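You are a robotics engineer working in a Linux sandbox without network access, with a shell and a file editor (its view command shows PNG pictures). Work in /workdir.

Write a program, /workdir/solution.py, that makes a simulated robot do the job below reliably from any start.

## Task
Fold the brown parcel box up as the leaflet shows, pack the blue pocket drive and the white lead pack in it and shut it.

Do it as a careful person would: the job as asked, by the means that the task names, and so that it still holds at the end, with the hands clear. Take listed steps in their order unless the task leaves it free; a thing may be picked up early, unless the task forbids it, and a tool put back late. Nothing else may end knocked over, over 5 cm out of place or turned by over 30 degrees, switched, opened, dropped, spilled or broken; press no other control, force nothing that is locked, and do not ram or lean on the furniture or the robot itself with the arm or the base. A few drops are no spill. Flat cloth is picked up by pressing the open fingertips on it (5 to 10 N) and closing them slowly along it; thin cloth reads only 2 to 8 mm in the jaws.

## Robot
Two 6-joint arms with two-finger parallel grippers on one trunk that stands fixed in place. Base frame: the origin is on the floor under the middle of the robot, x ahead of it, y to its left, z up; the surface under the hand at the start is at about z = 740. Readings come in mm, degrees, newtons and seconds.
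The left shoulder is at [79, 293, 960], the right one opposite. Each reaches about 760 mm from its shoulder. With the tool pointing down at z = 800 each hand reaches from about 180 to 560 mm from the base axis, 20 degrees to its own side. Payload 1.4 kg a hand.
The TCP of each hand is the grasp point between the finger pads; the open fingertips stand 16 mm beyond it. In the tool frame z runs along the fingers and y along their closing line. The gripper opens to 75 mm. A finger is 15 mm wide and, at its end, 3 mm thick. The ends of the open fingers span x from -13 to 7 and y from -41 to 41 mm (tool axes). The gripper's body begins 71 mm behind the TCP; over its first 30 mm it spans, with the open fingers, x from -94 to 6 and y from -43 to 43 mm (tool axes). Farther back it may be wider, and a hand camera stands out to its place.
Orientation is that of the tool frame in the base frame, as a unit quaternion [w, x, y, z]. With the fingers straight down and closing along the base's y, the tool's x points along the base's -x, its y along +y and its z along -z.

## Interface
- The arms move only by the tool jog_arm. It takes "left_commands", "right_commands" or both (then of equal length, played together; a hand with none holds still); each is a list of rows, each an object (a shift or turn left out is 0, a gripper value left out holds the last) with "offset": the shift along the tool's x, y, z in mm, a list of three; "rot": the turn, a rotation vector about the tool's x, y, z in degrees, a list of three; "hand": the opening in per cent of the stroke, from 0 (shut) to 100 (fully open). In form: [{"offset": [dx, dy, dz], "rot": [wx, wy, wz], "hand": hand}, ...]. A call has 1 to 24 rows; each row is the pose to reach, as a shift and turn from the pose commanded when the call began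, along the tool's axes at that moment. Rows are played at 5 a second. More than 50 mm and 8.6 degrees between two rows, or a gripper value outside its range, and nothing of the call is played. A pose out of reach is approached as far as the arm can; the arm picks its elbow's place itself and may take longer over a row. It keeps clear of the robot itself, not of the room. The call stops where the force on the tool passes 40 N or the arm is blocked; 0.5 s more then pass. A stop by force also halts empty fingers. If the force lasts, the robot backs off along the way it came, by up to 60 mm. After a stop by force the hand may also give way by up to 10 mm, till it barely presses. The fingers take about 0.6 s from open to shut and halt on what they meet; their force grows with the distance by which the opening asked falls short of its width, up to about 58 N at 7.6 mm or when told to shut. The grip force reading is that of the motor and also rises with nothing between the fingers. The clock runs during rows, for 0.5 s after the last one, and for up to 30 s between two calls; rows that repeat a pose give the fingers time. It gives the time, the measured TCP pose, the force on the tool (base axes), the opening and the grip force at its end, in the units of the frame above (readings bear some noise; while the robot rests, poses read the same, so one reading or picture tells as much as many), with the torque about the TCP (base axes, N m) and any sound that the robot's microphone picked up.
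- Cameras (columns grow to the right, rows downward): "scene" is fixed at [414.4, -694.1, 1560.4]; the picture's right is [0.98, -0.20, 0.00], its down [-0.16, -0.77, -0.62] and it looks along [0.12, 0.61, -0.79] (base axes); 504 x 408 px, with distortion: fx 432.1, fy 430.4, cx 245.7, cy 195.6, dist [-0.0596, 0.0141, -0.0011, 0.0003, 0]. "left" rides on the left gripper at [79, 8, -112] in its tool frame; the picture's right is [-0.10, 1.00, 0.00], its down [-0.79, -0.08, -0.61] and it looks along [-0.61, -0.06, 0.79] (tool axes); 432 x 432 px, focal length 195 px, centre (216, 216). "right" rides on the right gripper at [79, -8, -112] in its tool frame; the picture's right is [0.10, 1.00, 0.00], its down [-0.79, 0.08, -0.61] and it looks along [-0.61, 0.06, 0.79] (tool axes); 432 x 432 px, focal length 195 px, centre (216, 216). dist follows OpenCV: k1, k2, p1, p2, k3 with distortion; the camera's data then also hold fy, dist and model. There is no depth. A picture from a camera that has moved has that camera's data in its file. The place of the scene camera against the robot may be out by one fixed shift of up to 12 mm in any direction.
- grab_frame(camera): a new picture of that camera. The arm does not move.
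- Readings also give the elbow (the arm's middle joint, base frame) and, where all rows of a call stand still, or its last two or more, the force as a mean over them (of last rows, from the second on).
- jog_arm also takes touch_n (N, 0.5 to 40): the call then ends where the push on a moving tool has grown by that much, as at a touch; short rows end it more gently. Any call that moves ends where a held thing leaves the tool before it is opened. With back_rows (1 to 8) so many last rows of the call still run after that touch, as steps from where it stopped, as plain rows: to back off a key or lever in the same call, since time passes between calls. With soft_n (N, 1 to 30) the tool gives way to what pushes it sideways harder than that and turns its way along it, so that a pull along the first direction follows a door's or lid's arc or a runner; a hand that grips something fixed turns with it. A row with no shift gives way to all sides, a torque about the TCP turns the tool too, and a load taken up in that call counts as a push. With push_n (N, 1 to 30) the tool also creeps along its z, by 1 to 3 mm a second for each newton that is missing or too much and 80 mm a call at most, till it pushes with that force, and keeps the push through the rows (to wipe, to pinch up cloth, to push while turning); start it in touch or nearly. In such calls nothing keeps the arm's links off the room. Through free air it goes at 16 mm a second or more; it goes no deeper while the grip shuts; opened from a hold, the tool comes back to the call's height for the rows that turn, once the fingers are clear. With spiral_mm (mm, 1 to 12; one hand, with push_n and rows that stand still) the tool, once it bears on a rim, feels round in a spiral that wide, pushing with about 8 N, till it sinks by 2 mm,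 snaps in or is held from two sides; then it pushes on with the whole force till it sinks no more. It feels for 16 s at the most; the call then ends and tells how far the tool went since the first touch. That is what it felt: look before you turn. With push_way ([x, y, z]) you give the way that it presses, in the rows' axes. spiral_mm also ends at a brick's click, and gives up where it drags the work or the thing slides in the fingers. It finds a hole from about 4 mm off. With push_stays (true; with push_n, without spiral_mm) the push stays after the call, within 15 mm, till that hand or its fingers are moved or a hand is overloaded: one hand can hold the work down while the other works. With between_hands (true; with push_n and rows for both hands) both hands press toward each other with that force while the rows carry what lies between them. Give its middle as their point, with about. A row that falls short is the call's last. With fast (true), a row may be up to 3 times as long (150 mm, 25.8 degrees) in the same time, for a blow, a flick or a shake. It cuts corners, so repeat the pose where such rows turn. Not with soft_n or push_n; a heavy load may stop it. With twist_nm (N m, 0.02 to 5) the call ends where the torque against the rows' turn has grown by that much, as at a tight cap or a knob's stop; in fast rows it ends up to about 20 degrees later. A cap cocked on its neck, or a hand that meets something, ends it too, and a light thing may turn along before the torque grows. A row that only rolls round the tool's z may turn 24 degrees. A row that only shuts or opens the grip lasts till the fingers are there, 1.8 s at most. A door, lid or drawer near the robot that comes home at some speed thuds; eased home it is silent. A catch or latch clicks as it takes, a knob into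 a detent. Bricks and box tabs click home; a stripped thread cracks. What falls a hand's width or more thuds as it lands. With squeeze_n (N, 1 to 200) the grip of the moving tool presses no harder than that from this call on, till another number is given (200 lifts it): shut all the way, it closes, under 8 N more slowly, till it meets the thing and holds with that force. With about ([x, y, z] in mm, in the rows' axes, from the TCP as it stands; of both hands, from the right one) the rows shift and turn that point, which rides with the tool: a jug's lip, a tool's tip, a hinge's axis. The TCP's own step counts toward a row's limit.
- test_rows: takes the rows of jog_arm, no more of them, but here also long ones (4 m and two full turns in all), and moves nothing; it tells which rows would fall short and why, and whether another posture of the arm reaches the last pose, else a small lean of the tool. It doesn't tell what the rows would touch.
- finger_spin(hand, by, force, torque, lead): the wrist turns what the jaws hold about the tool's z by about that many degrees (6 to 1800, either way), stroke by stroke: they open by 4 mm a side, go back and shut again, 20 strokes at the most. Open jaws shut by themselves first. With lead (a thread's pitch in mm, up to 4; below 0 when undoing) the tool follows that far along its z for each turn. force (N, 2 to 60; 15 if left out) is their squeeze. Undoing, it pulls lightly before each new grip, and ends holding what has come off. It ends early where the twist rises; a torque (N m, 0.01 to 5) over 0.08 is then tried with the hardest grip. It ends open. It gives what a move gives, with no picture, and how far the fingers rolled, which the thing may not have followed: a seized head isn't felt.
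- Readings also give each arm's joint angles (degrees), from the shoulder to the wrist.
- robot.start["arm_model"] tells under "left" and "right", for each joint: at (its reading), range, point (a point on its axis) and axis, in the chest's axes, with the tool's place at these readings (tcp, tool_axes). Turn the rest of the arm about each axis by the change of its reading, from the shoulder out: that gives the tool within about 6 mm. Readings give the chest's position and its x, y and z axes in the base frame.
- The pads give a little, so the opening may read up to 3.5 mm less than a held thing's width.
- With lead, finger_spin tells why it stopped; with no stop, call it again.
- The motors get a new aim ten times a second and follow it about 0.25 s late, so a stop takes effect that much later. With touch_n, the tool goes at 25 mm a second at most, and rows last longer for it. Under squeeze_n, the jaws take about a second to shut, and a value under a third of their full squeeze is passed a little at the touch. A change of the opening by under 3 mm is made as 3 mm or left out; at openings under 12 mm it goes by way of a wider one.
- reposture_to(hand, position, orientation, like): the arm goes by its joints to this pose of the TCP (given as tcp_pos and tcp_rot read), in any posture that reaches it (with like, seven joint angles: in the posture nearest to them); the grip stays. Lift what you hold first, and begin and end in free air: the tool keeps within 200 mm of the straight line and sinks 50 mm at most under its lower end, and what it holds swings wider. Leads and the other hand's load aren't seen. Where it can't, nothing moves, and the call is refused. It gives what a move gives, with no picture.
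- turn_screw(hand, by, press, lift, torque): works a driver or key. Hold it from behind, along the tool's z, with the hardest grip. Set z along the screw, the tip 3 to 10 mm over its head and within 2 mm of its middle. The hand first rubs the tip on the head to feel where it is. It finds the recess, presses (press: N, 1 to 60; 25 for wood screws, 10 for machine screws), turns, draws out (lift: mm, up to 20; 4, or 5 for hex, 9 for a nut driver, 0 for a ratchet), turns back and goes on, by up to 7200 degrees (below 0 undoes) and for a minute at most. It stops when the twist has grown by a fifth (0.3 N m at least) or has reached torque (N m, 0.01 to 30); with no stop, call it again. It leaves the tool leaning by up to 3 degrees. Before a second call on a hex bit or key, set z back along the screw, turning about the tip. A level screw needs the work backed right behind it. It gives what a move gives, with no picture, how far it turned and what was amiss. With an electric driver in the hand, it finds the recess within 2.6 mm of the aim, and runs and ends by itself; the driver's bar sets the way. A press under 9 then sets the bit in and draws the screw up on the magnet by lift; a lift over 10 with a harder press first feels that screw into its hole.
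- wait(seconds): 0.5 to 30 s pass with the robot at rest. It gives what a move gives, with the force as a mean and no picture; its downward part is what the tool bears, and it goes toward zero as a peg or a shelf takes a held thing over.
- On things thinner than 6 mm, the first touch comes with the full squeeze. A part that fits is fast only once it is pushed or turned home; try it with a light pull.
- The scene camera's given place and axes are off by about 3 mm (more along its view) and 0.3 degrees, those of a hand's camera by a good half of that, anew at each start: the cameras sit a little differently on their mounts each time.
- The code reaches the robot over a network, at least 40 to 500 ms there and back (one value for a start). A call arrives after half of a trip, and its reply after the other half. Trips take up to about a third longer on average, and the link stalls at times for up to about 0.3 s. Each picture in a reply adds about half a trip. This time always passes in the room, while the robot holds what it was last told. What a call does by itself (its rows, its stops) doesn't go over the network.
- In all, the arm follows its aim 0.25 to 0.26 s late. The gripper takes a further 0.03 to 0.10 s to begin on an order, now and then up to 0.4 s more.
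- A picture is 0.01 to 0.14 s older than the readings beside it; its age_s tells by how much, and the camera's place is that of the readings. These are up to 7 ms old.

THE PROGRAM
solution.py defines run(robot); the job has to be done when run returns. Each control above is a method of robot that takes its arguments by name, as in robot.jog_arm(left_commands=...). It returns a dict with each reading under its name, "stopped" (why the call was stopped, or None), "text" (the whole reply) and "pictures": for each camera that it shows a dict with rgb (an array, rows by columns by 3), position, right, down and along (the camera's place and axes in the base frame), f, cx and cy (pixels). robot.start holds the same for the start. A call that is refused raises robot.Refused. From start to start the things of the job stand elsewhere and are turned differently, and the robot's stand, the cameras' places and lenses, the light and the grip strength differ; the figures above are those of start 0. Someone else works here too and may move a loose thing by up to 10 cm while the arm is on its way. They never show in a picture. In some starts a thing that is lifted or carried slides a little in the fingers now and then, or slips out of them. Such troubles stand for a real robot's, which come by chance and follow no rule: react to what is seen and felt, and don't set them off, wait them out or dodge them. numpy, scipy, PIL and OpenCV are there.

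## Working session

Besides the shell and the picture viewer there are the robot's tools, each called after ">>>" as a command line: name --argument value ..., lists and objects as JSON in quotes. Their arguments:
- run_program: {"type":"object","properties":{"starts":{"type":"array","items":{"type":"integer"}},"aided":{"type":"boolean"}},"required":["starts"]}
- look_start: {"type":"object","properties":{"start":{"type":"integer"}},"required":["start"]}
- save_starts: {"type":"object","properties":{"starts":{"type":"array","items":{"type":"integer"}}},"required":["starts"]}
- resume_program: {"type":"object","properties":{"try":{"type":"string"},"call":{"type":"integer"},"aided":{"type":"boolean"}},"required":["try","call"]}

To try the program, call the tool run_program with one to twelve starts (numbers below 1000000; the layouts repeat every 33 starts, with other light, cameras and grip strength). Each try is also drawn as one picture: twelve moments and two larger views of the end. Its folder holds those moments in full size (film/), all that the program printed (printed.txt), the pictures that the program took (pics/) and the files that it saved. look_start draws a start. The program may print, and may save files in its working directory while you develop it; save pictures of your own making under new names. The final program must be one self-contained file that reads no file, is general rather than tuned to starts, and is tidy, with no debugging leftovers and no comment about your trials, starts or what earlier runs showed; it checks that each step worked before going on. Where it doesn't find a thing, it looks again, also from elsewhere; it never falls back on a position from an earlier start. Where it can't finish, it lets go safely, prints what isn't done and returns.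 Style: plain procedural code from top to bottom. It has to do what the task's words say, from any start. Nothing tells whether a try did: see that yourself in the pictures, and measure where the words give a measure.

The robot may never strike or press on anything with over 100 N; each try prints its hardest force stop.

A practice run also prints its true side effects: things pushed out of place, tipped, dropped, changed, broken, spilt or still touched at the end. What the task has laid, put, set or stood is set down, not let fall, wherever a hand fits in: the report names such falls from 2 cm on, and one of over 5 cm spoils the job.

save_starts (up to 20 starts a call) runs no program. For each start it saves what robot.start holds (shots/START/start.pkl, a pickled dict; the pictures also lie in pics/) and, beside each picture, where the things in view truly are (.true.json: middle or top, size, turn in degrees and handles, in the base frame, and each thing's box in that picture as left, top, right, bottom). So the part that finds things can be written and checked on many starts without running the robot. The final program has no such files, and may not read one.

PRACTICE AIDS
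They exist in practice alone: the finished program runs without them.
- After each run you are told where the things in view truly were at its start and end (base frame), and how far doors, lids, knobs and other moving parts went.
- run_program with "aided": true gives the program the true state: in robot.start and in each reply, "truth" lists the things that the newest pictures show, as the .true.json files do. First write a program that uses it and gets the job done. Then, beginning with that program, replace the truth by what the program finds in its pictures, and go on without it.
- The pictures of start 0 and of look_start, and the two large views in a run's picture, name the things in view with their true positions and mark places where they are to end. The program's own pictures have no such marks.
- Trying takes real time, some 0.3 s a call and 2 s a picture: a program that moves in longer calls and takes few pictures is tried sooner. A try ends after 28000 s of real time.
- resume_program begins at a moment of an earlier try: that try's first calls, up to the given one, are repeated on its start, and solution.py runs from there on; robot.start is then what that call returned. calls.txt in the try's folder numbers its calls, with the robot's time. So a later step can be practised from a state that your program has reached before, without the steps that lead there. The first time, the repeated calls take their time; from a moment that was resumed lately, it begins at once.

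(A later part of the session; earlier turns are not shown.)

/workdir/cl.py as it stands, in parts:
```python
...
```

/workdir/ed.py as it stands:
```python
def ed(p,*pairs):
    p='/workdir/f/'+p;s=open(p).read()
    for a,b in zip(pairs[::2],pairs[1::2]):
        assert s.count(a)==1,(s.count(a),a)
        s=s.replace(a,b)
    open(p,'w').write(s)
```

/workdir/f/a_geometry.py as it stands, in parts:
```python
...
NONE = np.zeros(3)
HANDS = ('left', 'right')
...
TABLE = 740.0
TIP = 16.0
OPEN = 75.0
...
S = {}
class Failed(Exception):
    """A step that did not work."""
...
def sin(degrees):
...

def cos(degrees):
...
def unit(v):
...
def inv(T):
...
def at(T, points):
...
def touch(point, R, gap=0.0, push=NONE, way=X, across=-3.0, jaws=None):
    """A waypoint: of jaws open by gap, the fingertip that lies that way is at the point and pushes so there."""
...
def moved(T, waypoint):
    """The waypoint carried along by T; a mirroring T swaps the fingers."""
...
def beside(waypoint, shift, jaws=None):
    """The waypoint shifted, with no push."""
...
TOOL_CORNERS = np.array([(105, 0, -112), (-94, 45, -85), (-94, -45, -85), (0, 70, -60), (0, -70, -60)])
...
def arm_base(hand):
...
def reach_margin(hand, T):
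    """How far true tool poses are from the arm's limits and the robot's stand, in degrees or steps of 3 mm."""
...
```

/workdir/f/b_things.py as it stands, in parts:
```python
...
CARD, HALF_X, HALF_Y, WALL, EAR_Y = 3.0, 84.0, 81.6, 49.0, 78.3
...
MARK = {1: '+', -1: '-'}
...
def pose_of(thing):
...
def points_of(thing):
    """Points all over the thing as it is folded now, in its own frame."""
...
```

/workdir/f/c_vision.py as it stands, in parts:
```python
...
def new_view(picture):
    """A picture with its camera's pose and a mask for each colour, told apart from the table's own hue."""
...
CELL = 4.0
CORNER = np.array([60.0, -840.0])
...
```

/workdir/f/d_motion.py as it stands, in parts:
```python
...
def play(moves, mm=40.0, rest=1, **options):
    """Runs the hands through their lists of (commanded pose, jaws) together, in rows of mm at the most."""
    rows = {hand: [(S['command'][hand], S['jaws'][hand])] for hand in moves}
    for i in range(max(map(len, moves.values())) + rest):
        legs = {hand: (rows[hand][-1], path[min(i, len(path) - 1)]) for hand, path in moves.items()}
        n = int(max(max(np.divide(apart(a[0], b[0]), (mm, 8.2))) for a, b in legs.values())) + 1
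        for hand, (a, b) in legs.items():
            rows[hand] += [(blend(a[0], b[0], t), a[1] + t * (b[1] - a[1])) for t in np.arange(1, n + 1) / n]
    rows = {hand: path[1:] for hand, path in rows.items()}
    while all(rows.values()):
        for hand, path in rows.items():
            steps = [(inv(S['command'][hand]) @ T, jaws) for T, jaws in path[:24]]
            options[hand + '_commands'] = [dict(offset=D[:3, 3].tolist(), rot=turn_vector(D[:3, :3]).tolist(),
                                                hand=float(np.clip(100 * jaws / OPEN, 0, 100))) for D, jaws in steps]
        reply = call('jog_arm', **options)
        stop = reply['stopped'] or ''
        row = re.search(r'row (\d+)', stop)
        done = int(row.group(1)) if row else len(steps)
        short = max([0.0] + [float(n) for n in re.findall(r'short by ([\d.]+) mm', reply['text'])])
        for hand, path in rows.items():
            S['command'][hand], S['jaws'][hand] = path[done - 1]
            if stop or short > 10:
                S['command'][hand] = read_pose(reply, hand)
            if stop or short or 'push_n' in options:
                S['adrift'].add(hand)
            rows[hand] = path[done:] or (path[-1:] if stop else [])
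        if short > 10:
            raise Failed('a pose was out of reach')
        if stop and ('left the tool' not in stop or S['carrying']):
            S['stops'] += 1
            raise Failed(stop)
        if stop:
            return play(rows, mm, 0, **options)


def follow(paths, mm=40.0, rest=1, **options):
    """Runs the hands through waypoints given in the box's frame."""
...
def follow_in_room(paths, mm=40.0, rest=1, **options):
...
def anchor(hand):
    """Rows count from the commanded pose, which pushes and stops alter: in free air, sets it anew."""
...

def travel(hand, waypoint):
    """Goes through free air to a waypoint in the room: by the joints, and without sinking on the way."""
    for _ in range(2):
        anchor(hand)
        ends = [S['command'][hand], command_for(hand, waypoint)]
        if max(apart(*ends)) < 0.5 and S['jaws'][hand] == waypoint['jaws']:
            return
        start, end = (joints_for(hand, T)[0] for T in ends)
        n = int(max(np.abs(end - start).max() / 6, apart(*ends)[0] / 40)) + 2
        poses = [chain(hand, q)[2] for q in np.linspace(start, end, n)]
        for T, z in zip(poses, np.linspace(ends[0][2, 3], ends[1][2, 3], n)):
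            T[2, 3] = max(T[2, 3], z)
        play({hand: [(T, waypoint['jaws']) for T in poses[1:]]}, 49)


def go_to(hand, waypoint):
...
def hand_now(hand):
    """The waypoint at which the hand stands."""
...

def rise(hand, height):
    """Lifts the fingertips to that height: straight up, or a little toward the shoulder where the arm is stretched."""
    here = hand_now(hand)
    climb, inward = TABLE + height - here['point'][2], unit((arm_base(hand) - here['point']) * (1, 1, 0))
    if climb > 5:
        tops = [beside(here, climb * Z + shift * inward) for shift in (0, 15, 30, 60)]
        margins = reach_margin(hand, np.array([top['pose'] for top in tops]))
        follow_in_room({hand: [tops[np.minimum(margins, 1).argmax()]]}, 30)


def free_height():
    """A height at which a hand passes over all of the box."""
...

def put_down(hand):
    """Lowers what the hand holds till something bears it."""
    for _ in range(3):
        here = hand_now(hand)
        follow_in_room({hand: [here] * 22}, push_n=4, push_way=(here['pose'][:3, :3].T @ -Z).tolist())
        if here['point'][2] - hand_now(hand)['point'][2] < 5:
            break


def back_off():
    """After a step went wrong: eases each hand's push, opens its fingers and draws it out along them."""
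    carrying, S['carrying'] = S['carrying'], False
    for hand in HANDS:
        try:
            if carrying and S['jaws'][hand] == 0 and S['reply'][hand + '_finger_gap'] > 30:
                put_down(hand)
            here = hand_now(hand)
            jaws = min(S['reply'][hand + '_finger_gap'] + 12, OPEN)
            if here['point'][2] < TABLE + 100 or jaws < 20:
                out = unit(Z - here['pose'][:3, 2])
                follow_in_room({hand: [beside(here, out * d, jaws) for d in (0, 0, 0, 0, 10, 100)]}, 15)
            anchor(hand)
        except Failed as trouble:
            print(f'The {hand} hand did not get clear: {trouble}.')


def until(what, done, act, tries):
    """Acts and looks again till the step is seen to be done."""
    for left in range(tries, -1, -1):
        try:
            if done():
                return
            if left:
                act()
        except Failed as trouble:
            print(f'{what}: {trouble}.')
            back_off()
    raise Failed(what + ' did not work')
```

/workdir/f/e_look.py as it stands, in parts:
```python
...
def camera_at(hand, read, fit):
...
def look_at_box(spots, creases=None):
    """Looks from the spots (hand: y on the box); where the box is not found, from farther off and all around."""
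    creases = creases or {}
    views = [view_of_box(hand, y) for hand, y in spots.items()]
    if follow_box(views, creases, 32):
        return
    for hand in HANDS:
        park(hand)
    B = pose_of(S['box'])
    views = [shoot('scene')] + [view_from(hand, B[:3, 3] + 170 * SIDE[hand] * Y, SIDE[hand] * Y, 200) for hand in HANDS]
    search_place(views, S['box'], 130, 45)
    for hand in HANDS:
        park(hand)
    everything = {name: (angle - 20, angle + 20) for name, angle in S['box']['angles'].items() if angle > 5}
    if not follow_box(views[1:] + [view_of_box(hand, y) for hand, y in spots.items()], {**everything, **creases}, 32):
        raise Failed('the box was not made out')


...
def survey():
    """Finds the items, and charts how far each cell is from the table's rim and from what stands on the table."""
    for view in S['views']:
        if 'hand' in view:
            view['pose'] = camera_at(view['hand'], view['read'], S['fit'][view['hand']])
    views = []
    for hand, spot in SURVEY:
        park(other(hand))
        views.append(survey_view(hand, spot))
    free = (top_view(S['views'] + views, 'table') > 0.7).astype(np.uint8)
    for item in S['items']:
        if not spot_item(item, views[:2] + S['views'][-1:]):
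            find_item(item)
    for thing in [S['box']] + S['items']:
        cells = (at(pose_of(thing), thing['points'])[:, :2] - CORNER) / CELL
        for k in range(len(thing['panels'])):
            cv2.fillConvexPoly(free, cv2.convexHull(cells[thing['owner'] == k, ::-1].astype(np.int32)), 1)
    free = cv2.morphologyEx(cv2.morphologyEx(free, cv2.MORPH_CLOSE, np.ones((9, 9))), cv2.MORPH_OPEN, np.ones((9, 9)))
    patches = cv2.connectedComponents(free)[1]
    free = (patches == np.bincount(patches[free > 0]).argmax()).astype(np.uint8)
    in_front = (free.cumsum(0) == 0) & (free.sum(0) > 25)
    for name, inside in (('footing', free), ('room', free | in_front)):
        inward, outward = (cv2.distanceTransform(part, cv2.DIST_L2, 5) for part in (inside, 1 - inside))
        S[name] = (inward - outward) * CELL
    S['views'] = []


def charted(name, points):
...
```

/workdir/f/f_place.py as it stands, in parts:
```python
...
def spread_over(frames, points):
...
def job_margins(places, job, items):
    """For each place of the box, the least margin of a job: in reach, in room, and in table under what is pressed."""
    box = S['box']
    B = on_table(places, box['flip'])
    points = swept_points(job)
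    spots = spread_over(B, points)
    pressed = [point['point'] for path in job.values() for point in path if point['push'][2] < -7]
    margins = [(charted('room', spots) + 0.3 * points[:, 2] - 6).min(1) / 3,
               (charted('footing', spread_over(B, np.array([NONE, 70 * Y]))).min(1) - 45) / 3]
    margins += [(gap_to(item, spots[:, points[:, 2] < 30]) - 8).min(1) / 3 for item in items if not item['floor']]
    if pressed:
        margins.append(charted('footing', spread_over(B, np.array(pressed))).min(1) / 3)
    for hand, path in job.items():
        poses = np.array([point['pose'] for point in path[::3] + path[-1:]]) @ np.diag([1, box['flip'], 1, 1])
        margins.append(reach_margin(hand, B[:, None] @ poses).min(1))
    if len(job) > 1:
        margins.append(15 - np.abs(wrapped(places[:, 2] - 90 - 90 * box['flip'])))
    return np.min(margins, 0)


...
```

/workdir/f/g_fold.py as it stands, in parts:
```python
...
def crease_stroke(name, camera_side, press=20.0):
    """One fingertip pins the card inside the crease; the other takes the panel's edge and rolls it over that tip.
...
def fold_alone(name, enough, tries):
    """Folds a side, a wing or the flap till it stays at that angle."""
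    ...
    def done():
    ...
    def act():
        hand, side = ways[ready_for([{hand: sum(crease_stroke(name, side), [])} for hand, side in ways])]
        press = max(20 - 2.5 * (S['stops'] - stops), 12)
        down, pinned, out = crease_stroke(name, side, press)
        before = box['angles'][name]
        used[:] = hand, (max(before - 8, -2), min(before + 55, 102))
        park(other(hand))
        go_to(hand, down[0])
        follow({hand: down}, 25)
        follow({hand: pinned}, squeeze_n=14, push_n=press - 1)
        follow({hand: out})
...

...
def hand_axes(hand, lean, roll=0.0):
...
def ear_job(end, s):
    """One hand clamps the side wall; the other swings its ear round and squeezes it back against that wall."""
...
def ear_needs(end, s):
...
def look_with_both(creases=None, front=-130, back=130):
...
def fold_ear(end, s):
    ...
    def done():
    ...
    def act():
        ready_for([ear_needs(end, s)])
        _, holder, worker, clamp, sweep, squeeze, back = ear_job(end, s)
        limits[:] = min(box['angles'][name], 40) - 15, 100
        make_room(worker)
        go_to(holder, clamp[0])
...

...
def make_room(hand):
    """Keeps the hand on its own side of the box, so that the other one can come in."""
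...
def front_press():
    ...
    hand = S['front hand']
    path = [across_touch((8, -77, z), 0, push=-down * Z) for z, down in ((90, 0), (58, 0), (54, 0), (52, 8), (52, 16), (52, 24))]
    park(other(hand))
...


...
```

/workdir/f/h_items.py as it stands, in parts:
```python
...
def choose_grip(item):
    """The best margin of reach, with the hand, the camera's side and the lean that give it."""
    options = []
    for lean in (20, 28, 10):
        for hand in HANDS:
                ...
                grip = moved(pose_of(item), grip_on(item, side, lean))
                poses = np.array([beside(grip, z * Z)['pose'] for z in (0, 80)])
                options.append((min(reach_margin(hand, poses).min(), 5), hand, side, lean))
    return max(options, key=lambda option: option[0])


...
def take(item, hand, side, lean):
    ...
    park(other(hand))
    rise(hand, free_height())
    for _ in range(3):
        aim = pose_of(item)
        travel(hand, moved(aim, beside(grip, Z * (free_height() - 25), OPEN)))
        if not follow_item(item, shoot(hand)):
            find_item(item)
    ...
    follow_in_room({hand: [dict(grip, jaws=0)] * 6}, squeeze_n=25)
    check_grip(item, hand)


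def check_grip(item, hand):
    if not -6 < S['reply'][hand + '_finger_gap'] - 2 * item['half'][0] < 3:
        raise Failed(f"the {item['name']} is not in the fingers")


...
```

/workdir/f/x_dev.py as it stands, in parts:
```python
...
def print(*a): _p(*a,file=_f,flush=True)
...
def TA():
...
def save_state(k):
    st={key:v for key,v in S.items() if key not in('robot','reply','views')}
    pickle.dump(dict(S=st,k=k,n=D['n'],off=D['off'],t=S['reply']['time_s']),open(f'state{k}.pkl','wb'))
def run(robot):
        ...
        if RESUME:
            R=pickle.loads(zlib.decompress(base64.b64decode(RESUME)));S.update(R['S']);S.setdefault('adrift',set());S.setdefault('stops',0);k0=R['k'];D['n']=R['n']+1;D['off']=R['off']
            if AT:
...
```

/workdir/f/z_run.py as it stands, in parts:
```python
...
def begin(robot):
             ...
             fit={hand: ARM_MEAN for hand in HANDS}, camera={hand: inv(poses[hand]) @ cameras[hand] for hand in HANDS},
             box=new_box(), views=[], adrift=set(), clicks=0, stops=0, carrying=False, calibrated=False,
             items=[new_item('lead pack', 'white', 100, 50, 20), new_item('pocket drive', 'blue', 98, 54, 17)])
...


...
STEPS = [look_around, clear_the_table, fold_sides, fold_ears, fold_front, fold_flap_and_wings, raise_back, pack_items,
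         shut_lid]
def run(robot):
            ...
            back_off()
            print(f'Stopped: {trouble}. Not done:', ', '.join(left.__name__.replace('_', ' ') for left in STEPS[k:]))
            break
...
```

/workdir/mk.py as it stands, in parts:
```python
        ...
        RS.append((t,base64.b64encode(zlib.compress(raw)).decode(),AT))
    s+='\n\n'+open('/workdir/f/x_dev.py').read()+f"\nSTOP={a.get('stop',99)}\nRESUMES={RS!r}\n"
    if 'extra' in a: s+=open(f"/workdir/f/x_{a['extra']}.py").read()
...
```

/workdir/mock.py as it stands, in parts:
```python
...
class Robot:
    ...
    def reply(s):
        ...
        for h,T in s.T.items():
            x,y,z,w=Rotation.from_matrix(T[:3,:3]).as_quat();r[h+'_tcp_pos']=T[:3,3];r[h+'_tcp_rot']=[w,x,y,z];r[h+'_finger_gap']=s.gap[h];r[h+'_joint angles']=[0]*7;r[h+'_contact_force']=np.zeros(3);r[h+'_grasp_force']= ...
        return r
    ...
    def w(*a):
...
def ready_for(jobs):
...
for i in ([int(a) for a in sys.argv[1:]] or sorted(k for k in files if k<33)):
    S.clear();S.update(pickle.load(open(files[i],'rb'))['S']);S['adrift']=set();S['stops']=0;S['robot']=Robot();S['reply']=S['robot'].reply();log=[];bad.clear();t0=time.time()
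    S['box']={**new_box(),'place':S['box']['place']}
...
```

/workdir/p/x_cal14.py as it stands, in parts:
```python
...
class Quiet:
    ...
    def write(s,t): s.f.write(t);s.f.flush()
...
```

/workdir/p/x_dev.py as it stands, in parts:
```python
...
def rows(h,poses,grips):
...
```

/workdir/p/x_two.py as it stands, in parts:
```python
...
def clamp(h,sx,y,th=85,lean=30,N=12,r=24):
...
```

```bash
cd /workdir && python3 cl.py 070_start0 436 450 back lid flap| cut -c1-200; python3 cl.py 070_start22 124 139 side- side+ | cut -c1-200;  python3 cl.py 070_start22 226 232 side- side+ | cut -c1-200
```

```text
436 t862 travel:616<view_from:716 r tip(2,261,111) F(2,-1,-0) g75/0 back=-0 lid=0 flap=49 (383,-71,177,2,0)
438 t864 travel:616<go_to:620 l tip(0,-24,97) F(4,-3,-0) g0/39 back=-0 lid=0 flap=49 (383,-71,177,2,0)
439 t866 hold:1162<act:1434 l tip(3,-28,3) F(1,-1,19) g0/39 back=0 lid=-0 flap=49 (383,-71,177,1,0)
440 t870 travel:616<go_to:620 r tip(-1,345,69) F(1,-0,1) g30/0 back=0 lid=-0 flap=49 (383,-71,177,1,0)
441 t872 act:1436<raise_back:1441 r tip(-1,297,16) F(-0,1,0) g30/0 back=0 lid=-0 flap=49 (383,-71,177,1,0)
442 t878 act:1437<raise_back:1441 r tip(-2,113,214) F(-5,-5,-3) g2/59 back=0 lid=68 flap=18 (385,-72,178,12,8)
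443 t881 act:1437<raise_back:1441 r tip(-1,231,209) F(0,-1,-2) g40/0 back=2 lid=68 flap=36 (384,-73,178,1,0)
444 t883 let_go:1166<act:1439 l tip(0,-23,95) F(-1,0,-1) g0/39 back=2 lid=68 flap=36 (385,-73,178,1,0)
445 t884 rise:636<view_from:715 l tip(-0,-22,183) F(5,-3,-1) g0/39 back=2 lid=30 flap=36 (385,-73,178,1,0)
446 t886 travel:616<view_from:716 l tip(1,-131,183) F(-3,1,0) g75/0 back=2 lid=30 flap=36 (385,-73,178,1,0)
448 t890 travel:616<view_from:716 r tip(0,260,185) F(2,-1,-0) g75/0 back=2 lid=30 flap=36 (385,-73,178,1,0)
450 t893 travel:616<go_to:620 l tip(-2,-26,98) F(-0,-1,2) g0/42 back=2 lid=30 flap=36 (385,-73,178,1,0)
124 t279 travel:616<view_from:716 r tip(1,70,109) F(1,0,-1) g75/0 side-=83 side+=0 (396,-80,-172,1,0)
126 t281 travel:616<view_from:716 r tip(1,70,110) F(-3,-1,-0) g75/0 side-=83 side+=0 (396,-80,-172,1,0)
128 t286 travel:616<go_to:620 r tip(107,5,74) F(1,1,-1) g72/0 side-=83 side+=0 (396,-80,-172,1,0)
129 t289 travel:616<go_to:620 r tip(107,-0,57) F(-4,-1,-1) g72/0 side-=83 side+=0 (396,-80,-172,1,0)
130 t292 act:1142<fold_alone:1147 r tip(127,13,-7) F(-0,-0,2) g69/0 side-=83 side+=0 (386,-83,-171,16,15)
131 t296 act:1143<fold_alone:1147 r tip(115,17,-4) F(4,1,20) g43/0 side-=-3 side+=0 (364,-89,-173,16,26)
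132 t298 act:1144<fold_alone:1147 r tip(117,2,66) F(-1,0,-0) g75/0 side-=19 side+=0 (363,-89,-178,2,0)
133 t299 rise:636<view_from:715 r tip(121,4,82) F(-1,-0,-2) g75/0 side-=19 side+=0 (363,-89,-178,2,0)
134 t300 anchor:600<travel:607  side-=19 side+=0 (363,-89,-178,2,0)
135 t306 travel:616<view_from:716 r tip(64,55,105) F(6,1,-1) g75/0 side-=19 side+=0 (363,-89,-178,2,0)
136 t308 travel:616<view_from:716 r tip(0,70,110) F(3,1,-0) g75/0 side-=19 side+=0 (363,-89,-178,2,0)
138 t311 travel:616<park:648 r tip(138,283,190) F(-3,0,0) g75/0 side-=19 side+=0 (363,-89,-178,2,0)
227 t533 travel:616<go_to:620 l tip(63,-1,105) F(1,-3,-1) g75/0 side-=21 side+=79 (406,14,-151,1,0)
228 t536 act:1142<fold_alone:1147 l tip(64,1,-3) F(-2,4,16) g75/0 side-=21 side+=79 (406,14,-151,1,0)
229 t540 act:1143<fold_alone:1147 l tip(41,13,17) F(2,-2,5) g46/1 side-=21 side+=123 (414,11,-150,1,0) stopped in row 19 (left hand): the force on the tool passed its limit at 40 N (the readings are f
230 t544 back_off:675<fold_alone:1147 l tip(-33,80,60) F(1,-1,-2) g58/0 side-=21 side+=79 (454,20,-153,2,0) stopped in row 12 (left hand): the force on the tool passed its limit at 40 N (the readings 
231 t545 rise:636<view_from:715 l tip(-25,63,114) F(-4,7,-0) g58/0 side-=21 side+=79 (454,20,-153,2,0)
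232 t546 anchor:600<travel:607  side-=21 side+=79 (454,20,-153,2,0)
```

```bash
cd /workdir && python3 cl.py 070_start3 181 188 side- side+ | cut -c1-170; python3 cl.py 070_start3 265 269 side- side+ | cut -c1-170; python3 cl.py 070_start3 285 289 side- side+ | cut -c1-170; python3 cl.py 070_start0 231 240 'back ear+' side+ | cut -c1-200; cat > dbg.py <<'E'
import sys,glob,pickle,os,time
for f in sorted(glob.glob('/workdir/f/*.py')):
    if '/x_' not in f: exec(compile(open(f).read(),f,'exec'))
np.set_printoptions(suppress=True,linewidth=200,precision=1)
def load(run,k):
    S.clear();S.update(pickle.load(open(glob.glob(f'/workdir/runs/{run}')[0]+f'/state{k}.pkl','rb'))['S'])
E
python3 - <<'E'
exec(open('/workdir/dbg.py').read())
load('070_start22',2)
for y in (-300,-200,-100,-50,0,100): print(y,[int(charted('footing',np.array([x,y]))) for x in range(290,380,10)])
S['box']['place']=np.array([395,-79,189.]);S['box']['angles']['side-']=83
for h in HANDS:
  for side in (1,-1): print(h,side,job_margins(S['box']['place'][None],{h:sum(crease_stroke('side+',side),[])},S['items']))
print(S['home'])
E
```

```text
181 t386 travel:616<park:648 l tip(82,477,188) F(4,1,-2) g75/0 side-=80 side+=66 (397,-91,1,1,0)
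182 t388 travel:616<go_to:620 r tip(72,2,104) F(-2,2,0) g75/0 side-=80 side+=66 (397,-91,1,1,0)
183 t391 act:1142<fold_alone:1147 r tip(78,1,-2) F(-0,1,14) g75/0 side-=80 side+=66 (397,-91,1,1,0)
184 t395 act:1143<fold_alone:1147 r tip(55,1,14) F(1,-0,6) g39/0 side-=80 side+=123 (397,-91,1,1,0) stopped in row 19 (right hand): the force on the tool passed its limit
185 t399 back_off:675<fold_alone:1147 r tip(-80,64,46) F(7,-3,0) g51/0 side-=80 side+=67 (518,-54,7,1,0)
186 t400 anchor:600<back_off:676  side-=80 side+=67 (518,-54,7,1,0)
187 t402 rise:636<view_from:715 r tip(-66,54,110) F(-8,4,1) g51/0 side-=80 side+=67 (518,-54,7,1,0)
188 t404 travel:616<view_from:716 r tip(-0,-69,110) F(-3,0,-0) g75/0 side-=80 side+=67 (518,-54,7,1,0)
265 t556 travel:616<go_to:620 r tip(71,-0,103) F(3,-3,0) g75/0 side-=79 side+=70 (387,-82,1,1,0)
266 t559 act:1142<fold_alone:1147 r tip(73,-1,-2) F(0,0,10) g75/0 side-=79 side+=70 (387,-82,1,1,0)
267 t563 act:1143<fold_alone:1147 r tip(50,-1,11) F(6,-1,15) g39/0 side-=79 side+=123 (387,-82,1,1,0)
268 t568 act:1144<fold_alone:1147 r tip(75,-2,14) F(-4,2,0) g74/0 side-=79 side+=76 (398,-83,1,1,0)
269 t570 act:1144<fold_alone:1147 r tip(73,-0,86) F(-3,3,-1) g75/0 side-=79 side+=76 (398,-83,1,1,0)
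285 t599 travel:616<park:648 l tip(69,475,190) F(-2,-0,-0) g75/0 side-=79 side+=76 (381,-94,1,2,0)
286 t602 travel:616<go_to:620 r tip(63,-2,105) F(-1,-1,3) g75/0 side-=79 side+=76 (381,-94,1,2,0)
287 t604 act:1142<fold_alone:1147 r tip(65,-1,-1) F(-0,1,10) g75/0 side-=79 side+=76 (381,-94,1,1,0)
288 t609 act:1143<fold_alone:1147 r tip(44,-2,13) F(5,-2,15) g45/0 side-=79 side+=125 (381,-94,1,1,0)
289 t614 act:1144<fold_alone:1147 r tip(68,-2,14) F(4,-2,5) g75/0 side-=79 side+=80 (392,-93,1,1,0)
231 t468 travel:616<go_to:620 l tip(91,-39,98) F(-2,4,-1) g54/0 back ear+=-0 side+=82 (384,-81,-179,2,0)
232 t469 act:1220<fold_ear:1229 l tip(85,-39,27) F(1,-0,0) g38/0 back ear+=-0 side+=82 (384,-81,-179,2,0)
233 t472 act:1221<fold_ear:1229 l tip(87,-42,25) F(0,-1,16) g2/58 back ear+=-0 side+=85 (385,-81,-179,2,0)
234 t474 travel:616<go_to:620 r tip(125,106,79) F(-1,0,-0) g20/0 back ear+=-0 side+=85 (385,-81,-179,2,0)
235 t477 act:1223<fold_ear:1229 r tip(81,82,30) F(2,1,1) g59/0 back ear+=98 side+=85 (385,-81,-179,2,0)
236 t482 act:1224<fold_ear:1229 r tip(86,108,78) F(0,-0,-1) g50/0 back ear+=74 side+=86 (383,-82,179,2,0)
237 t484 act:1227<fold_ear:1229 l tip(91,-37,95) F(-1,-0,-1) g37/0 back ear+=74 side+=82 (383,-82,180,1,0)
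238 t485 rise:636<view_from:715 l tip(90,-36,108) F(-1,-0,-1) g37/0 back ear+=74 side+=82 (383,-82,180,1,0)
239 t487 travel:616<view_from:716 l tip(-1,-132,112) F(3,-2,-0) g75/0 back ear+=74 side+=82 (383,-82,180,1,0)
-300 [-40, -32, -20, -12, 4, 12, 24, 32, 44]
-200 [-40, -32, -20, -12, 4, 12, 24, 32, 44]
-100 [-16, -8, 4, 11, 21, 28, 37, 43, 55]
-50 [-17, -11, -4, 4, 16, 24, 36, 44, 56]
0 [-28, -20, -8, 4, 14, 19, 30, 38, 50]
100 [-32, -24, -12, -4, 8, 16, 28, 36, 48]
left 1 [-42.5]
left -1 [-11.2]
right 1 [-0.4]
right -1 [3.8]
[428. -60. 180.]
```

```bash
cd /workdir
python3 - <<'E'
from ed import ed
import re
s=open('f/d_motion.py').read()
a=s.index('def put_down(hand):');b=s.index('def until(')
s=s[:a]+'''def back_off():
    """After a step went wrong: the hands go back the way they came, till they are in free air again."""
    S['carrying'] = False
    for moves in [moves for moves in S['trail'][::-1] if moves]:
        with suppress(Failed):
            play({hand: rows[::-1] for hand, rows in moves.items()}, 49, 0)
    S['trail'] = []


'''+s[b:]
open('f/d_motion.py','w').write(s)
ed('d_motion.py','''        for hand, path in rows.items():
            S['command'][hand], S['jaws'][hand] = path[done - 1]
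''','''        S['trail'].append({hand: [(S['command'][hand], S['jaws'][hand])] + path[:max(done - 2, 0) if stop else done]
                           for hand, path in rows.items()})
        for hand, path in rows.items():
            S['command'][hand], S['jaws'][hand] = path[done - 1]
''','''        if stop and ('left the tool' not in stop or S['carrying']):
            S['stops'] += 1
            raise Failed(stop)
''','''        if stop and 'left the tool' not in stop:
            S['stops'] += 1
            raise Failed(stop)
        if stop and S['carrying']:
            S['trail'] = []
            raise Failed(stop)
''','''    for _ in range(2):
        anchor(hand)
''','''    for _ in range(2):
        for moves in S['trail']:
            moves.pop(hand, None)
        anchor(hand)
''','''        play({hand: [(T, waypoint['jaws']) for T in poses[1:]]}, 49)
''','''        play({hand: [(T, waypoint['jaws']) for T in poses[1:]]}, 49)
        S['trail'] = [{key: rows for key, rows in moves.items() if key != hand} for moves in S['trail']]
''','''        try:
            if done():
                return
            if left:
                act()
''','''        try:
            S['trail'] = []
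            if done():
                return
            if left:
                act()
''')
ed('d_motion.py','''        for moves in S['trail']:
            moves.pop(hand, None)
        anchor(hand)
''','''        forget_trail(hand)
        anchor(hand)
''','''        S['trail'] = [{key: rows for key, rows in moves.items() if key != hand} for moves in S['trail']]
''','''    forget_trail(hand)
''','''def travel(hand, waypoint):''','''def forget_trail(hand):
    for moves in S['trail']:
        moves.pop(hand, None)


def travel(hand, waypoint):''')
ed('z_run.py','views=[], adrift','views=[], trail=[], adrift','''            back_off()
            print(f'Stopped''','''            print(f'Stopped''')
ed('x_dev.py',"S.setdefault('stops',0);","S.setdefault('stops',0);S['trail']=[];","('robot','reply','views')","('robot','reply','views','trail')")
ed('h_items.py','''    check_grip(item, hand)
    follow_in_room({hand: [beside(end, 8 * Z)''','''    if not holds(item, hand):
        forget_trail(hand)
        raise Failed(f"the {item['name']} slipped out of the fingers")
    follow_in_room({hand: [beside(end, 8 * Z)''','''    check_grip(item, hand)


def check_grip(item, hand):
    if not -6 < S['reply'][hand + '_finger_gap'] - 2 * item['half'][0] < 3:
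        raise Failed(f"the {item['name']} is not in the fingers")
''','''    if not -6 < S['reply'][hand + '_finger_gap'] - 2 * item['half'][0] < 3:
        raise Failed(f"the {item['name']} is not rightly in the fingers")
''','''    if not holds(item, hand):''','''    if S['reply'][hand + '_finger_gap'] < item['thick'] / 2:''')
ed('e_look.py','''    for thing in [S['box']] + S['items']:
        cells = (at(pose_of(thing), thing['points'])[:, :2] - CORNER) / CELL
        for k in range(len(thing['panels'])):
            cv2.fillConvexPoly(free, cv2.convexHull(cells[thing['owner'] == k, ::-1].astype(np.int32)), 1)
    free = cv2.morphologyEx(cv2.morphologyEx(free, cv2.MORPH_CLOSE, np.ones((9, 9))), cv2.MORPH_OPEN, np.ones((9, 9)))
''','''    patches = cv2.connectedComponents(cv2.morphologyEx(free, cv2.MORPH_OPEN, np.ones((5, 5))))[1]
    large = (patches > 0) & (np.bincount(patches.ravel())[patches] > 600)
    top = cv2.fillConvexPoly(np.zeros_like(free), cv2.convexHull(cv2.findNonZero(large.astype(np.uint8))), 1)
    for thing in [S['box']] + S['items']:
        cells = (at(pose_of(thing), thing['points'])[:, :2] - CORNER) / CELL
        for k in range(len(thing['panels'])):
            cv2.fillConvexPoly(free, cv2.convexHull(cells[thing['owner'] == k, ::-1].astype(np.int32)), 1)
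    free = cv2.morphologyEx(cv2.morphologyEx(free, cv2.MORPH_CLOSE, np.ones((9, 9))) & top, cv2.MORPH_OPEN, np.ones((9, 9)))
''','''    everything = {name: (angle - 20, angle + 20) for name, angle in S['box']['angles'].items() if angle > 5}
''','''    everything = {name: (-5, angle + 20) for name, angle in S['box']['angles'].items() if angle > 5}
''')
ed('f_place.py',"spread_over(B, np.array(pressed))).min(1) / 3)","spread_over(B, np.array(pressed))).min(1) / 3 - 2)")
ed('g_fold.py',"squeeze_n=14, push_n=press - 1)","squeeze_n=14, push_n=press - 1, push_way=[0, 0, 1])",
'''        ready_for([ear_needs(end, s)])
''','''        if box['angles']['side' + MARK[s]] < 72 and box['angles']['front ear' + MARK[s]] < 30:
            return fold_alone('side' + MARK[s], 81.5, 14)
        ready_for([ear_needs(end, s)])
''','(8, -77, z), 0','(8, -76, z), 0')
E
sed -i "s/S\['stops'\]=0;/S['stops']=0;S['trail']=[];/; s/^def check_grip.*/_take=take\ndef take(i,h,*a):\n    try: _take(i,h,*a)\n    except Failed as e:\n        if 'rightly' not in str(e): raise\n    i['thick0']=i['thick']/" mock.py; sed -i "s/r\[h+'_finger_gap'\]=s.gap\[h\]/r[h+'_finger_gap']=s.gap[h] or 50/" mock.py; sed -n 25,62p f/d_motion.py; cat t5.py | head -30
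```

```text
            steps = [(inv(S['command'][hand]) @ T, jaws) for T, jaws in path[:24]]
            options[hand + '_commands'] = [dict(offset=D[:3, 3].tolist(), rot=turn_vector(D[:3, :3]).tolist(),
                                                hand=float(np.clip(100 * jaws / OPEN, 0, 100))) for D, jaws in steps]
        reply = call('jog_arm', **options)
        stop = reply['stopped'] or ''
        row = re.search(r'row (\d+)', stop)
        done = int(row.group(1)) if row else len(steps)
        short = max([0.0] + [float(n) for n in re.findall(r'short by ([\d.]+) mm', reply['text'])])
        S['trail'].append({hand: [(S['command'][hand], S['jaws'][hand])] + path[:max(done - 2, 0) if stop else done]
                           for hand, path in rows.items()})
        for hand, path in rows.items():
            S['command'][hand], S['jaws'][hand] = path[done - 1]
            if stop or short > 10:
                S['command'][hand] = read_pose(reply, hand)
            if stop or short or 'push_n' in options:
                S['adrift'].add(hand)
            rows[hand] = path[done:] or (path[-1:] if stop else [])
        if short > 10:
            raise Failed('a pose was out of reach')
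        if stop and 'left the tool' not in stop:
            S['stops'] += 1
            raise Failed(stop)
        if stop and S['carrying']:
            S['trail'] = []
            raise Failed(stop)
        if stop:
            return play(rows, mm, 0, **options)


def follow(paths, mm=40.0, rest=1, **options):
    """Runs the hands through waypoints given in the box's frame."""
    B = pose_of(S['box'])
    follow_in_room({hand: [moved(B, point) for point in path] for hand, path in paths.items()}, mm, rest, **options)


def follow_in_room(paths, mm=40.0, rest=1, **options):
    play({hand: [(command_for(hand, point), point['jaws']) for point in path] for hand, path in paths.items()},
         mm, rest, **options)
from lib import *
import lib
ims=[]
for run,n,lim in (('053_start0',71,(-2,54)),('053_start2',73,(1,64)),('053_start26',159,(13,76)),('053_start2',100,(16,79))):
    s=load(run)[n];v=view_of(s);box=box_of(s);print(run,n,box['place'],s['P']['brown parcel box'],box['angles']['side-'],s['A']['side-'])
    search_place([v],box,32,32/3);print(' search',box['place'])
    a0=dict(box['angles'])
    m=fit_outline([v],box,(5,),{name:8.0 if name=='side-' else 2.0 for name in box['angles']})[0];print(' fit',m,box['place'],box['angles']['side-'])
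    box['angles']=a0;search_crease([v],box,'side-',*lim);print(' crease',box['angles']['side-'])
    m=fit_outline([v],box,(4,3),{name:3.0 if name=='side-' else 1.5 for name in box['angles']})[0];print(' fit',m,box['place'],box['angles']['side-'])
    ims.append(draw(v,[box]))
save(ims)
```

```bash
cd /workdir && cat > t7.py <<'E'
exec(open('/workdir/dbg.py').read())
ims=[]
for run in sys.argv[1:]:
    load(run,1);n1=pickle.load(open(glob.glob(f'/workdir/runs/{run}')[0]+'/state1.pkl','rb'))['n']
    shots=[s for s in pickle.load(open(f'/workdir/runs/{run}/shots.pkl','rb')) if s['n']<=n1]
    def mk(s):
        v=new_view(s['pic']);c=s['cam']
        if c=='scene': return dict(v,pose=S['camera']['scene'])
        read=v['pose']@inv(S['camera'][c]);return dict(v,hand=c,read=read,pose=camera_at(c,read,S['fit'][c]))
    V=[mk(s) for s in shots[1:]];k=max(i for i,v in enumerate(V) if 'hand' not in v)
    S['views']=V[:k+1];rest=V[k+1:];park=lambda h:None;survey_view=lambda h,s:rest.pop(0)
    survey()
    print(run,[int(CORNER[0]+CELL*np.argmax(S['footing'][:,int((y-CORNER[1])/CELL)]>0)) for y in range(-400,400,50)])
    ims.append(np.clip(128+S['footing']*2+100*(S['footing']>0),0,255).astype(np.uint8)[::-1,::-1])
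while len(ims)%3: ims.append(ims[0]*0)
cv2.imwrite('/workdir/v/foot.png',np.vstack([np.hstack(ims[i:i+3]) for i in range(0,len(ims),3)]))
E
python3 t7.py 070_start22 070_start16 070_start0 070_start2 070_start3 070_start20; python3 mock.py 22 16 3 20
```

```text
070_start22 [332, 332, 332, 332, 332, 332, 324, 324, 324, 328, 324, 320, 328, 332, 332, 332]
070_start16 [384, 380, 380, 380, 380, 380, 380, 380, 384, 388, 388, 388, 388, 388, 388, 388]
070_start0 [284, 284, 284, 284, 284, 284, 284, 284, 284, 284, 284, 284, 284, 288, 284, 288]
070_start2 [192, 192, 192, 192, 196, 196, 196, 196, 192, 192, 192, 192, 192, 192, 196, 196]
070_start3 [284, 280, 280, 284, 284, 280, 284, 280, 280, 280, 280, 280, 280, 280, 280, 280]
070_start20 [184, 184, 188, 184, 184, 184, 184, 184, 184, 184, 184, 184, 184, 184, 188, 188]
22 |1 home[428 -48 180] |2 drag_[394 -136 210] carry[412 -108 162] carry[401 -24 191] carry[396 12 204] |3 carry[428 -36 180] |4 |5 carry[428 -48 174] |6 carry[428 -48 180] |7 pull_[535 131 160] move_[465 -52 0] move_[393 -52 0] |8 {'l:travel:87<take:72<take:45': -9} t 936 pics 75 cpu 14
16 |1 home[468 -72 186] |2 drag_[458 -160 171] carry[468 -180 156] carry[460 -240 168] carry[452 -264 210] |3 carry[484 -84 186] carry[460 -72 180] carry[492 -72 186] carry[444 -60 186] |4 |5 carry[444 -84 180] |6 |7 carry[444 -24 186] move_[481 -24 -174] pull_[565 188 170] pull_[450 209 170] move_[410 -32 6] |8 carry[460 -48 180] {'l:travel:87<take:72<take:45': -10} t 1117 pics 81 cpu 17
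3 |1 move_[350 345 15] move_[500 300 75] home[396 -84 0] |2 drag_[410 -112 19] carry[388 -108 12] |3 |4 |5 carry[396 -84 0] |6 carry[388 -48 -12] |7 move_[425 -52 -12] move_[355 -37 -12] |8  t 939 pics 72 cpu 11
20 |1 move_[260 360 15] move_[455 345 90] home[372 84 180] |2 drag_[330 56 190] carry[372 84 180] carry[348 84 180] |3 carry[364 84 174] carry[396 84 174] |4 carry[372 84 180] |5 carry[364 84 174] |6 carry[372 0 186] |7 move_[409 0 6] move_[338 -8 6] |8  t 986 pics 76 cpu 16
```

```bash
cd /workdir && python3 - <<'E'
from ed import ed
ed('d_motion.py','''def rise(hand, height):
    """Lifts the fingertips to that height: straight up, or a little toward the shoulder where the arm is stretched."""
    here = hand_now(hand)
    climb, inward = TABLE + height - here['point'][2], unit((arm_base(hand) - here['point']) * (1, 1, 0))
    if climb > 5:
        tops = [beside(here, climb * Z + shift * inward) for shift in (0, 15, 30, 60)]
        margins = reach_margin(hand, np.array([top['pose'] for top in tops]))
        follow_in_room({hand: [tops[np.minimum(margins, 1).argmax()]]}, 30)
''','''def above(hand, waypoint, height):
    """The waypoint at that height: straight up, or a little toward the shoulder where the arm is stretched."""
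    climb, inward = TABLE + height - waypoint['point'][2], unit((arm_base(hand) - waypoint['point']) * (1, 1, 0))
    tops = [beside(waypoint, climb * Z + shift * inward) for shift in (0, 15, 30, 60, 90)]
    return tops[np.minimum(reach_margin(hand, np.array([top['pose'] for top in tops])), 1).argmax()]


def rise(hand, height):
    here = hand_now(hand)
    if here['point'][2] < TABLE + height - 5:
        follow_in_room({hand: [above(hand, here, height)]}, 30)
''')
ed('h_items.py','''    rise(hand, free_height())
    for _ in range(3):
        aim = pose_of(item)
        travel(hand, moved(aim, beside(grip, Z * (free_height() - 25), OPEN)))
''','''    for _ in range(3):
        aim = pose_of(item)
        over = moved(aim, beside(grip, 80 * Z, OPEN))
        rise(hand, free_height())
        travel(hand, above(hand, over, free_height()))
        follow_in_room({hand: [over]})
''','''                poses = np.array([beside(grip, z * Z)['pose'] for z in (0, 80)])
                options.append((min(reach_margin(hand, poses).min(), 5), hand, side, lean))
''','''                poses = np.array([beside(grip, z * Z)['pose'] for z in (0, 80)])
                room = np.linalg.norm(spread_over(poses, TOOL_CORNERS)[..., None, :] - box, axis=-1).min() - 30
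                options.append((min(reach_margin(hand, poses).min(), max(room / 3, 2.5), 5), hand, side, lean))
''','''    options = []
    for lean in (20, 28, 10):''','''    box, options = at(pose_of(S['box']), points_of(S['box'])), []
    for lean in (20, 28, 10):''')
E
cat > f/x_e5.py <<'E'
def ear_try(end,s,d=35,force=20,lead=0,z=28,top=174,tag=''):
    box=S['box'];name,holder,worker,clamp,sweep,squeeze,back=ear_job(end,s)
    tilt=85.5;R=hand_axes(worker,25) if s>0 else hand_axes(worker,27,12);hinge=np.array([s*(HALF_X+45*cos(tilt)),end*EAR_Y,z])
    def swing(angle,effort=1.0):
        along,off=np.array([-s*sin(angle),end*cos(angle),0]),np.array([s*cos(angle),end*sin(angle),0])
        point=hinge+np.interp(angle,(100,140),(35,d))*along+(1.5+13*max(cos(angle),0)+12*abs(sin(angle)))*off
        gap=s*(hinge-point)[0]+1.5
        if angle<140: gap=np.clip(gap+np.interp(angle,(110,140),(20,0)),20,OPEN)
        return touch(point,R,gap,-effort*np.interp(angle,(0,90,130,145),(0,2,2.4,0))*off-effort*np.interp(angle,(120,145),(0,lead))*end*Y,-s*X)
    squeeze=[swing(a) for a in np.linspace(105,top,8)];back=[swing(a,0) for a in np.linspace(top,70,7)[1:]];back+=[beside(back[-1],50*Z)]
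    def rep(t,w):
        B=inv(pose_of(box));h=hand_now(worker);r=S['reply'];mid=at(w['pose'],(-3,0,TIP))
        print('  ',t,'mid',at(B,h['point']),'want',mid,'gap %.0f/%.0f want %.0f'%(r[worker+'_finger_gap'],r[worker+'_grasp_force'],w['jaws']),'F',B[:3,:3]@r[worker+'_contact_force'],'ear %.0f side %.0f'%(TA()[name],TA()['side'+MARK[s]]))
    print(name,d,force,lead,z,top,box['place'])
    make_room(worker);go_to(holder,clamp[0]);follow({holder:clamp[:3]},30);follow({holder:clamp[3:4]*4+clamp[4:]},squeeze_n=200)
    go_to(worker,sweep[0]);follow({worker:sweep})
    follow({worker:squeeze[:5]},squeeze_n=force);rep('144',squeeze[4])
    follow({worker:squeeze[5:]+squeeze[-1:]*3});rep('top',squeeze[-1])
    follow({worker:back});box['angles'][name]=75.
    follow({holder:[clamp[3],beside(clamp[3],NONE,20),clamp[2],clamp[2],clamp[0]]})
    look_with_both({name:(50,100)})
def exp():
    fold_alone('side+',80,6)
    look_with_both({});ready_for([ear_needs(1,1)])
    ear_try(1,1);ear_try(1,1,lead=4);ear_try(1,1,force=40);ear_try(1,1,d=45,force=40,lead=4)
    raise Failed('end')
STEPS[2]=exp
E
python3 mock.py 22 3 && python3 mk.py res=070_start3:2:180 extra=e5
```

```text
22 |1 home[428 -48 180] |2 drag_[394 -136 210] carry[412 -108 162] carry[401 -24 191] carry[396 12 204] |3 carry[428 -36 180] |4 |5 carry[428 -48 174] |6 carry[428 -48 180] |7 pull_[535 131 160] move_[465 -52 0] move_[393 -52 0] |8  t 938 pics 75 cpu 15
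3 |1 move_[350 345 15] move_[500 300 75] home[396 -84 0] |2 drag_[410 -112 19] carry[388 -108 12] |3 |4 |5 carry[396 -84 0] |6 carry[388 -48 -12] |7 move_[425 -52 -12] move_[355 -37 -12] |8  t 943 pics 72 cpu 13
resume 070_start3 call 180 t 382.4 ['180 382.4 s grab_frame\n']
```

>>> resume_program --try "070_start3" --call 180 --aided true

```text
start 3: the program ran to its end; ended at 657 s after 142 calls; force stops 4, the hardest at 41 N; side effects: carton left side is still touched; carton left back ear is still touched; picture: runs/071_start3/film.png
truly, at the start (base frame, mm): brown parcel box middle [530.0, -216.0, 741.0], turned 19.0 degrees; blue pocket drive middle [510.0, 257.0, 748.0], turned -13.0 degrees; brown parcel box inside top [530.0, -214.0, 743.0], turned 19.0 degrees; white lead pack middle [362.0, 261.0, 750.0], turned 112.0 degrees; brown parcel box left front ear middle [462.0, -353.0, 741.0], turned to -0.0 degrees (shut 90.0, open 0.0); brown parcel box left side middle [427.0, -251.0, 741.0], turned to 0.0 degrees (shut 90.0, open 0.0); brown parcel box inner wall middle [582.0, -369.0, 741.0], turned to 0.0 degrees (shut 90.0, open 0.0); brown parcel box wall top middle [573.0, -343.0, 741.0], turned to -0.0 degrees (shut 90.0, open 0.0); brown parcel box front wall middle [564.0, -317.0, 741.0], turned to -0.0 degrees (shut 90.0, open 0.0); brown parcel box left back ear middle [393.0, -151.0, 741.0], turned to 0.0 degrees (shut 90.0, open 0.0)
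truly, at the end (base frame, mm): brown parcel box middle [411.0, -94.0, 741.0], turned 4.0 degrees; blue pocket drive middle [513.0, 301.0, 748.0], turned -15.0 degrees; brown parcel box inside top [411.0, -93.0, 743.0], turned 4.0 degrees; white lead pack middle [367.0, 347.0, 750.0], turned 120.0 degrees; brown parcel box left back ear middle [325.0, -50.0, 766.0], turned to 171.8 degrees (shut 90.0, open 0.0); brown parcel box left side middle [325.0, -101.0, 766.0], turned to 84.7 degrees (shut 90.0, open 0.0); brown parcel box left front ear middle [333.0, -208.0, 766.0], turned to 0.0 degrees (shut 90.0, open 0.0); brown parcel box back wall middle [403.0, 12.0, 741.0], turned to 0.0 degrees (shut 90.0, open 0.0); brown parcel box front wall middle [419.0, -200.0, 742.0], turned to 0.4 degrees (shut 90.0, open 0.0); brown parcel box wall top middle [421.0, -228.0, 742.0], turned to 0.0 degrees (shut 90.0, open 0.0); brown parcel box left lid wing middle [297.0, 108.0, 742.0], turned to 0.3 degrees (shut 90.0, open 0.0); brown parcel box inner wall middle [423.0, -255.0, 742.0], turned to 0.0 degrees (shut 90.0, open 0.0); brown parcel box lid middle [396.0, 112.0, 742.0], turned to -0.0 degrees (shut 90.0, open 0.0); brown parcel box right back ear middle [491.0, 18.0, 766.0], turned to 0.4 degrees (shut 90.0, open 0.0); brown parcel box right side middle [499.0, -88.0, 766.0], turned to 79.1 degrees (shut 90.0, open 0.0); brown parcel box right front ear middle [507.0, -195.0, 766.0], turned to 0.4 degrees (shut 90.0, open 0.0)
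truly, parts that move: brown parcel box left front ear turns from 90 (shut) to 0 (open) degrees: -0 at the start, -0.9 to 0.4 on the way, 0 at the end; brown parcel box left side turns from 90 (shut) to 0 (open) degrees: 0 at the start, 0 to 133.8 on the way, 84.7 at the end; brown parcel box inner wall turns from 90 (shut) to 0 (open) degrees: 0 at the start, 0 to 0 on the way, 0 at the end; brown parcel box wall top turns from 90 (shut) to 0 (open) degrees: -0 at the start, -0.1 to -0 on the way, 0 at the end; brown parcel box front wall turns from 90 (shut) to 0 (open) degrees: -0 at the start, -0 to 0.9 on the way, 0.4 at the end; brown parcel box left back ear turns from 90 (shut) to 0 (open) degrees: 0 at the start, -0.8 to 172 on the way, 171.8 at the end; brown parcel box lid flap turns from 90 (shut) to 0 (open) degrees: 0 at the start, 0 to 0 on the way, 0 at the end; brown parcel box back wall turns from 90 (shut) to 0 (open) degrees: -0 at the start, -0.2 to 0.1 on the way, 0 at the end
```

```bash
cd /workdir; python3 so.py 071; python3 cl.py 071 184 196 side+ | cut -c1-150
```

```text
## 071_start3
== 2 exp call 181 t 383.6 s+:66 s-:80
 183[394,-93,1] s+=66(66); 
  !! 187 [act:1145, fold_alone:1149] [stopped in row 17 (right hand): 40N]
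Folding the side+: stopped in row 17 (right hand): 40N.
 193[398,-90,2] s+=69(68) fe+=-1(-0) be+=-1(-0); 202[389,-86,0]; 
  !! 206 [act:1145, fold_alone:1149] [stopped in row 10 (right hand): 40N]
Folding the side+: stopped in row 10 (right hand): 40N.
 212[400,-84,1] s+=56(54) fe+=-1(-0) be+=-1(-0); 223[397,-87,-1]; 233[408,-85,0] s+=76(75) fe+=-1(-1) be+=-5(-1); 244[380,-96,0]; 
  !! 248 [act:1145, fold_alone:1149] [stopped in row 11 (right hand): 40N]
Folding the side+: stopped in row 11 (right hand): 40N.
 254[387,-94,1] s+=76(75) fe+=-1(-1) be+=2(-1); 263[398,-92,1] s+=80(79) fe+=-1(0) be+=-1(0); 267[399,-93,1]; 
back ear+ 35 20 0 28 174 [399.2 -92.7   1.2]
   144 mid [73.1 59.1 29.6] want [74.7 54.8 28. ] gap 37/0 want 29 F [-0.4 -0.6  1.2] ear 129 side 85
  !! 274 [ear_try:1871, exp:1878] [stopped in row 7 (left hand): the held thing left the tool]
   top mid [87.7 55.8 25.6] want [85.1 43.8 28. ] gap 7/28 want 8 F [1.3 8.9 3.4] ear 172 side 86
 285[404,-84,3] be+=90(91); 
back ear+ 35 20 4 28 174 [403.5 -83.8   2.8]
   144 mid [85.4 51.6 32.6] want [74.7 54.8 28. ] gap 29/2 want 29 F [-2.3 10.4  8.6] ear 155 side 85
   top mid [91.  51.5 33.4] want [85.1 43.8 28. ] gap 26/16 want 8 F [-1.5 28.4 15.9] ear 159 side 85
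 300[405,-87,3] be+=89(91); 
back ear+ 35 40 0 28 174 [405.  -86.7   3.4]
   144 mid [75.5 58.4 28.8] want [74.7 54.8 28. ] gap 28/2 want 29 F [-0.2  4.4  4.6] ear 137 side 85
   top mid [86.  59.6 24.2] want [85.1 43.8 28. ] gap 8/0 want 8 F [-0.1 10.8  1.4] ear 171 side 85
 315[406,-87,4] be+=97(95); 
back ear+ 45 40 4 28 174 [405.7 -86.6   3.6]
   144 mid [79.  51.8 31.7] want [71.7 46.6 28. ] gap 35/2 want 35 F [ 2.6 24.4 12.2] ear 139 side 85
  !! 322 [ear_try:1871, exp:1878] [stopped in row 7 (left hand): the force on the tool passed its limit at 41 N (the readings are from after the stop) (hand on the other arm)]
FAILED stopped in row 7 (left hand): the force on the tool passed its limit at 41 N (the readings are from after the stop) (hand on the other arm) be+:172 s+:85 s-:79
 real 458
184 t388 travel:627<park:663 l tip(82,474,190) F(-2,1,1) g75/0 side+=66 (397,-91,1,1,0)
185 t391 travel:627<go_to:632 r tip(75,0,100) F(0,1,1) g75/0 side+=66 (397,-91,1,1,0)
186 t394 act:1144<fold_alone:1149 r tip(76,2,-2) F(-4,2,20) g75/0 side+=66 (397,-91,1,1,0)
187 t398 act:1145<fold_alone:1149 r tip(52,2,13) F(11,-4,7) g37/0 side+=127 (397,-91,1,1,0) stopped in row 17 (right hand): the force on the tool pass
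188 t402 back_off:675<fold_alone:1149 r tip(75,-1,-4) F(-4,4,30) g74/0 side+=68 (401,-90,1,1,0)
189 t404 back_off:675<fold_alone:1149 r tip(72,-3,96) F(0,-0,-1) g75/0 side+=68 (401,-90,1,1,0)
190 t405 rise:651<view_from:714 r tip(69,-7,105) F(-2,3,-1) g75/0 side+=68 (401,-90,1,1,0)
191 t406 anchor:605<travel:618  side+=68 (401,-90,1,1,0)
192 t408 travel:627<view_from:715 r tip(-0,-72,110) F(1,1,-0) g75/0 side+=68 (401,-90,1,1,0)
194 t414 travel:627<park:663 r tip(106,-287,193) F(-2,-0,0) g75/0 side+=68 (401,-90,1,1,0)
195 t418 travel:627<carry_box:1025 l tip(97,1,102) F(4,9,-0) g38/0 side+=68 (401,-90,1,1,0)
196 t419 carry_box:1026<ready_for:1048 l tip(98,-1,31) F(1,3,-0) g38/0 side+=68 (401,-90,1,1,0)
```

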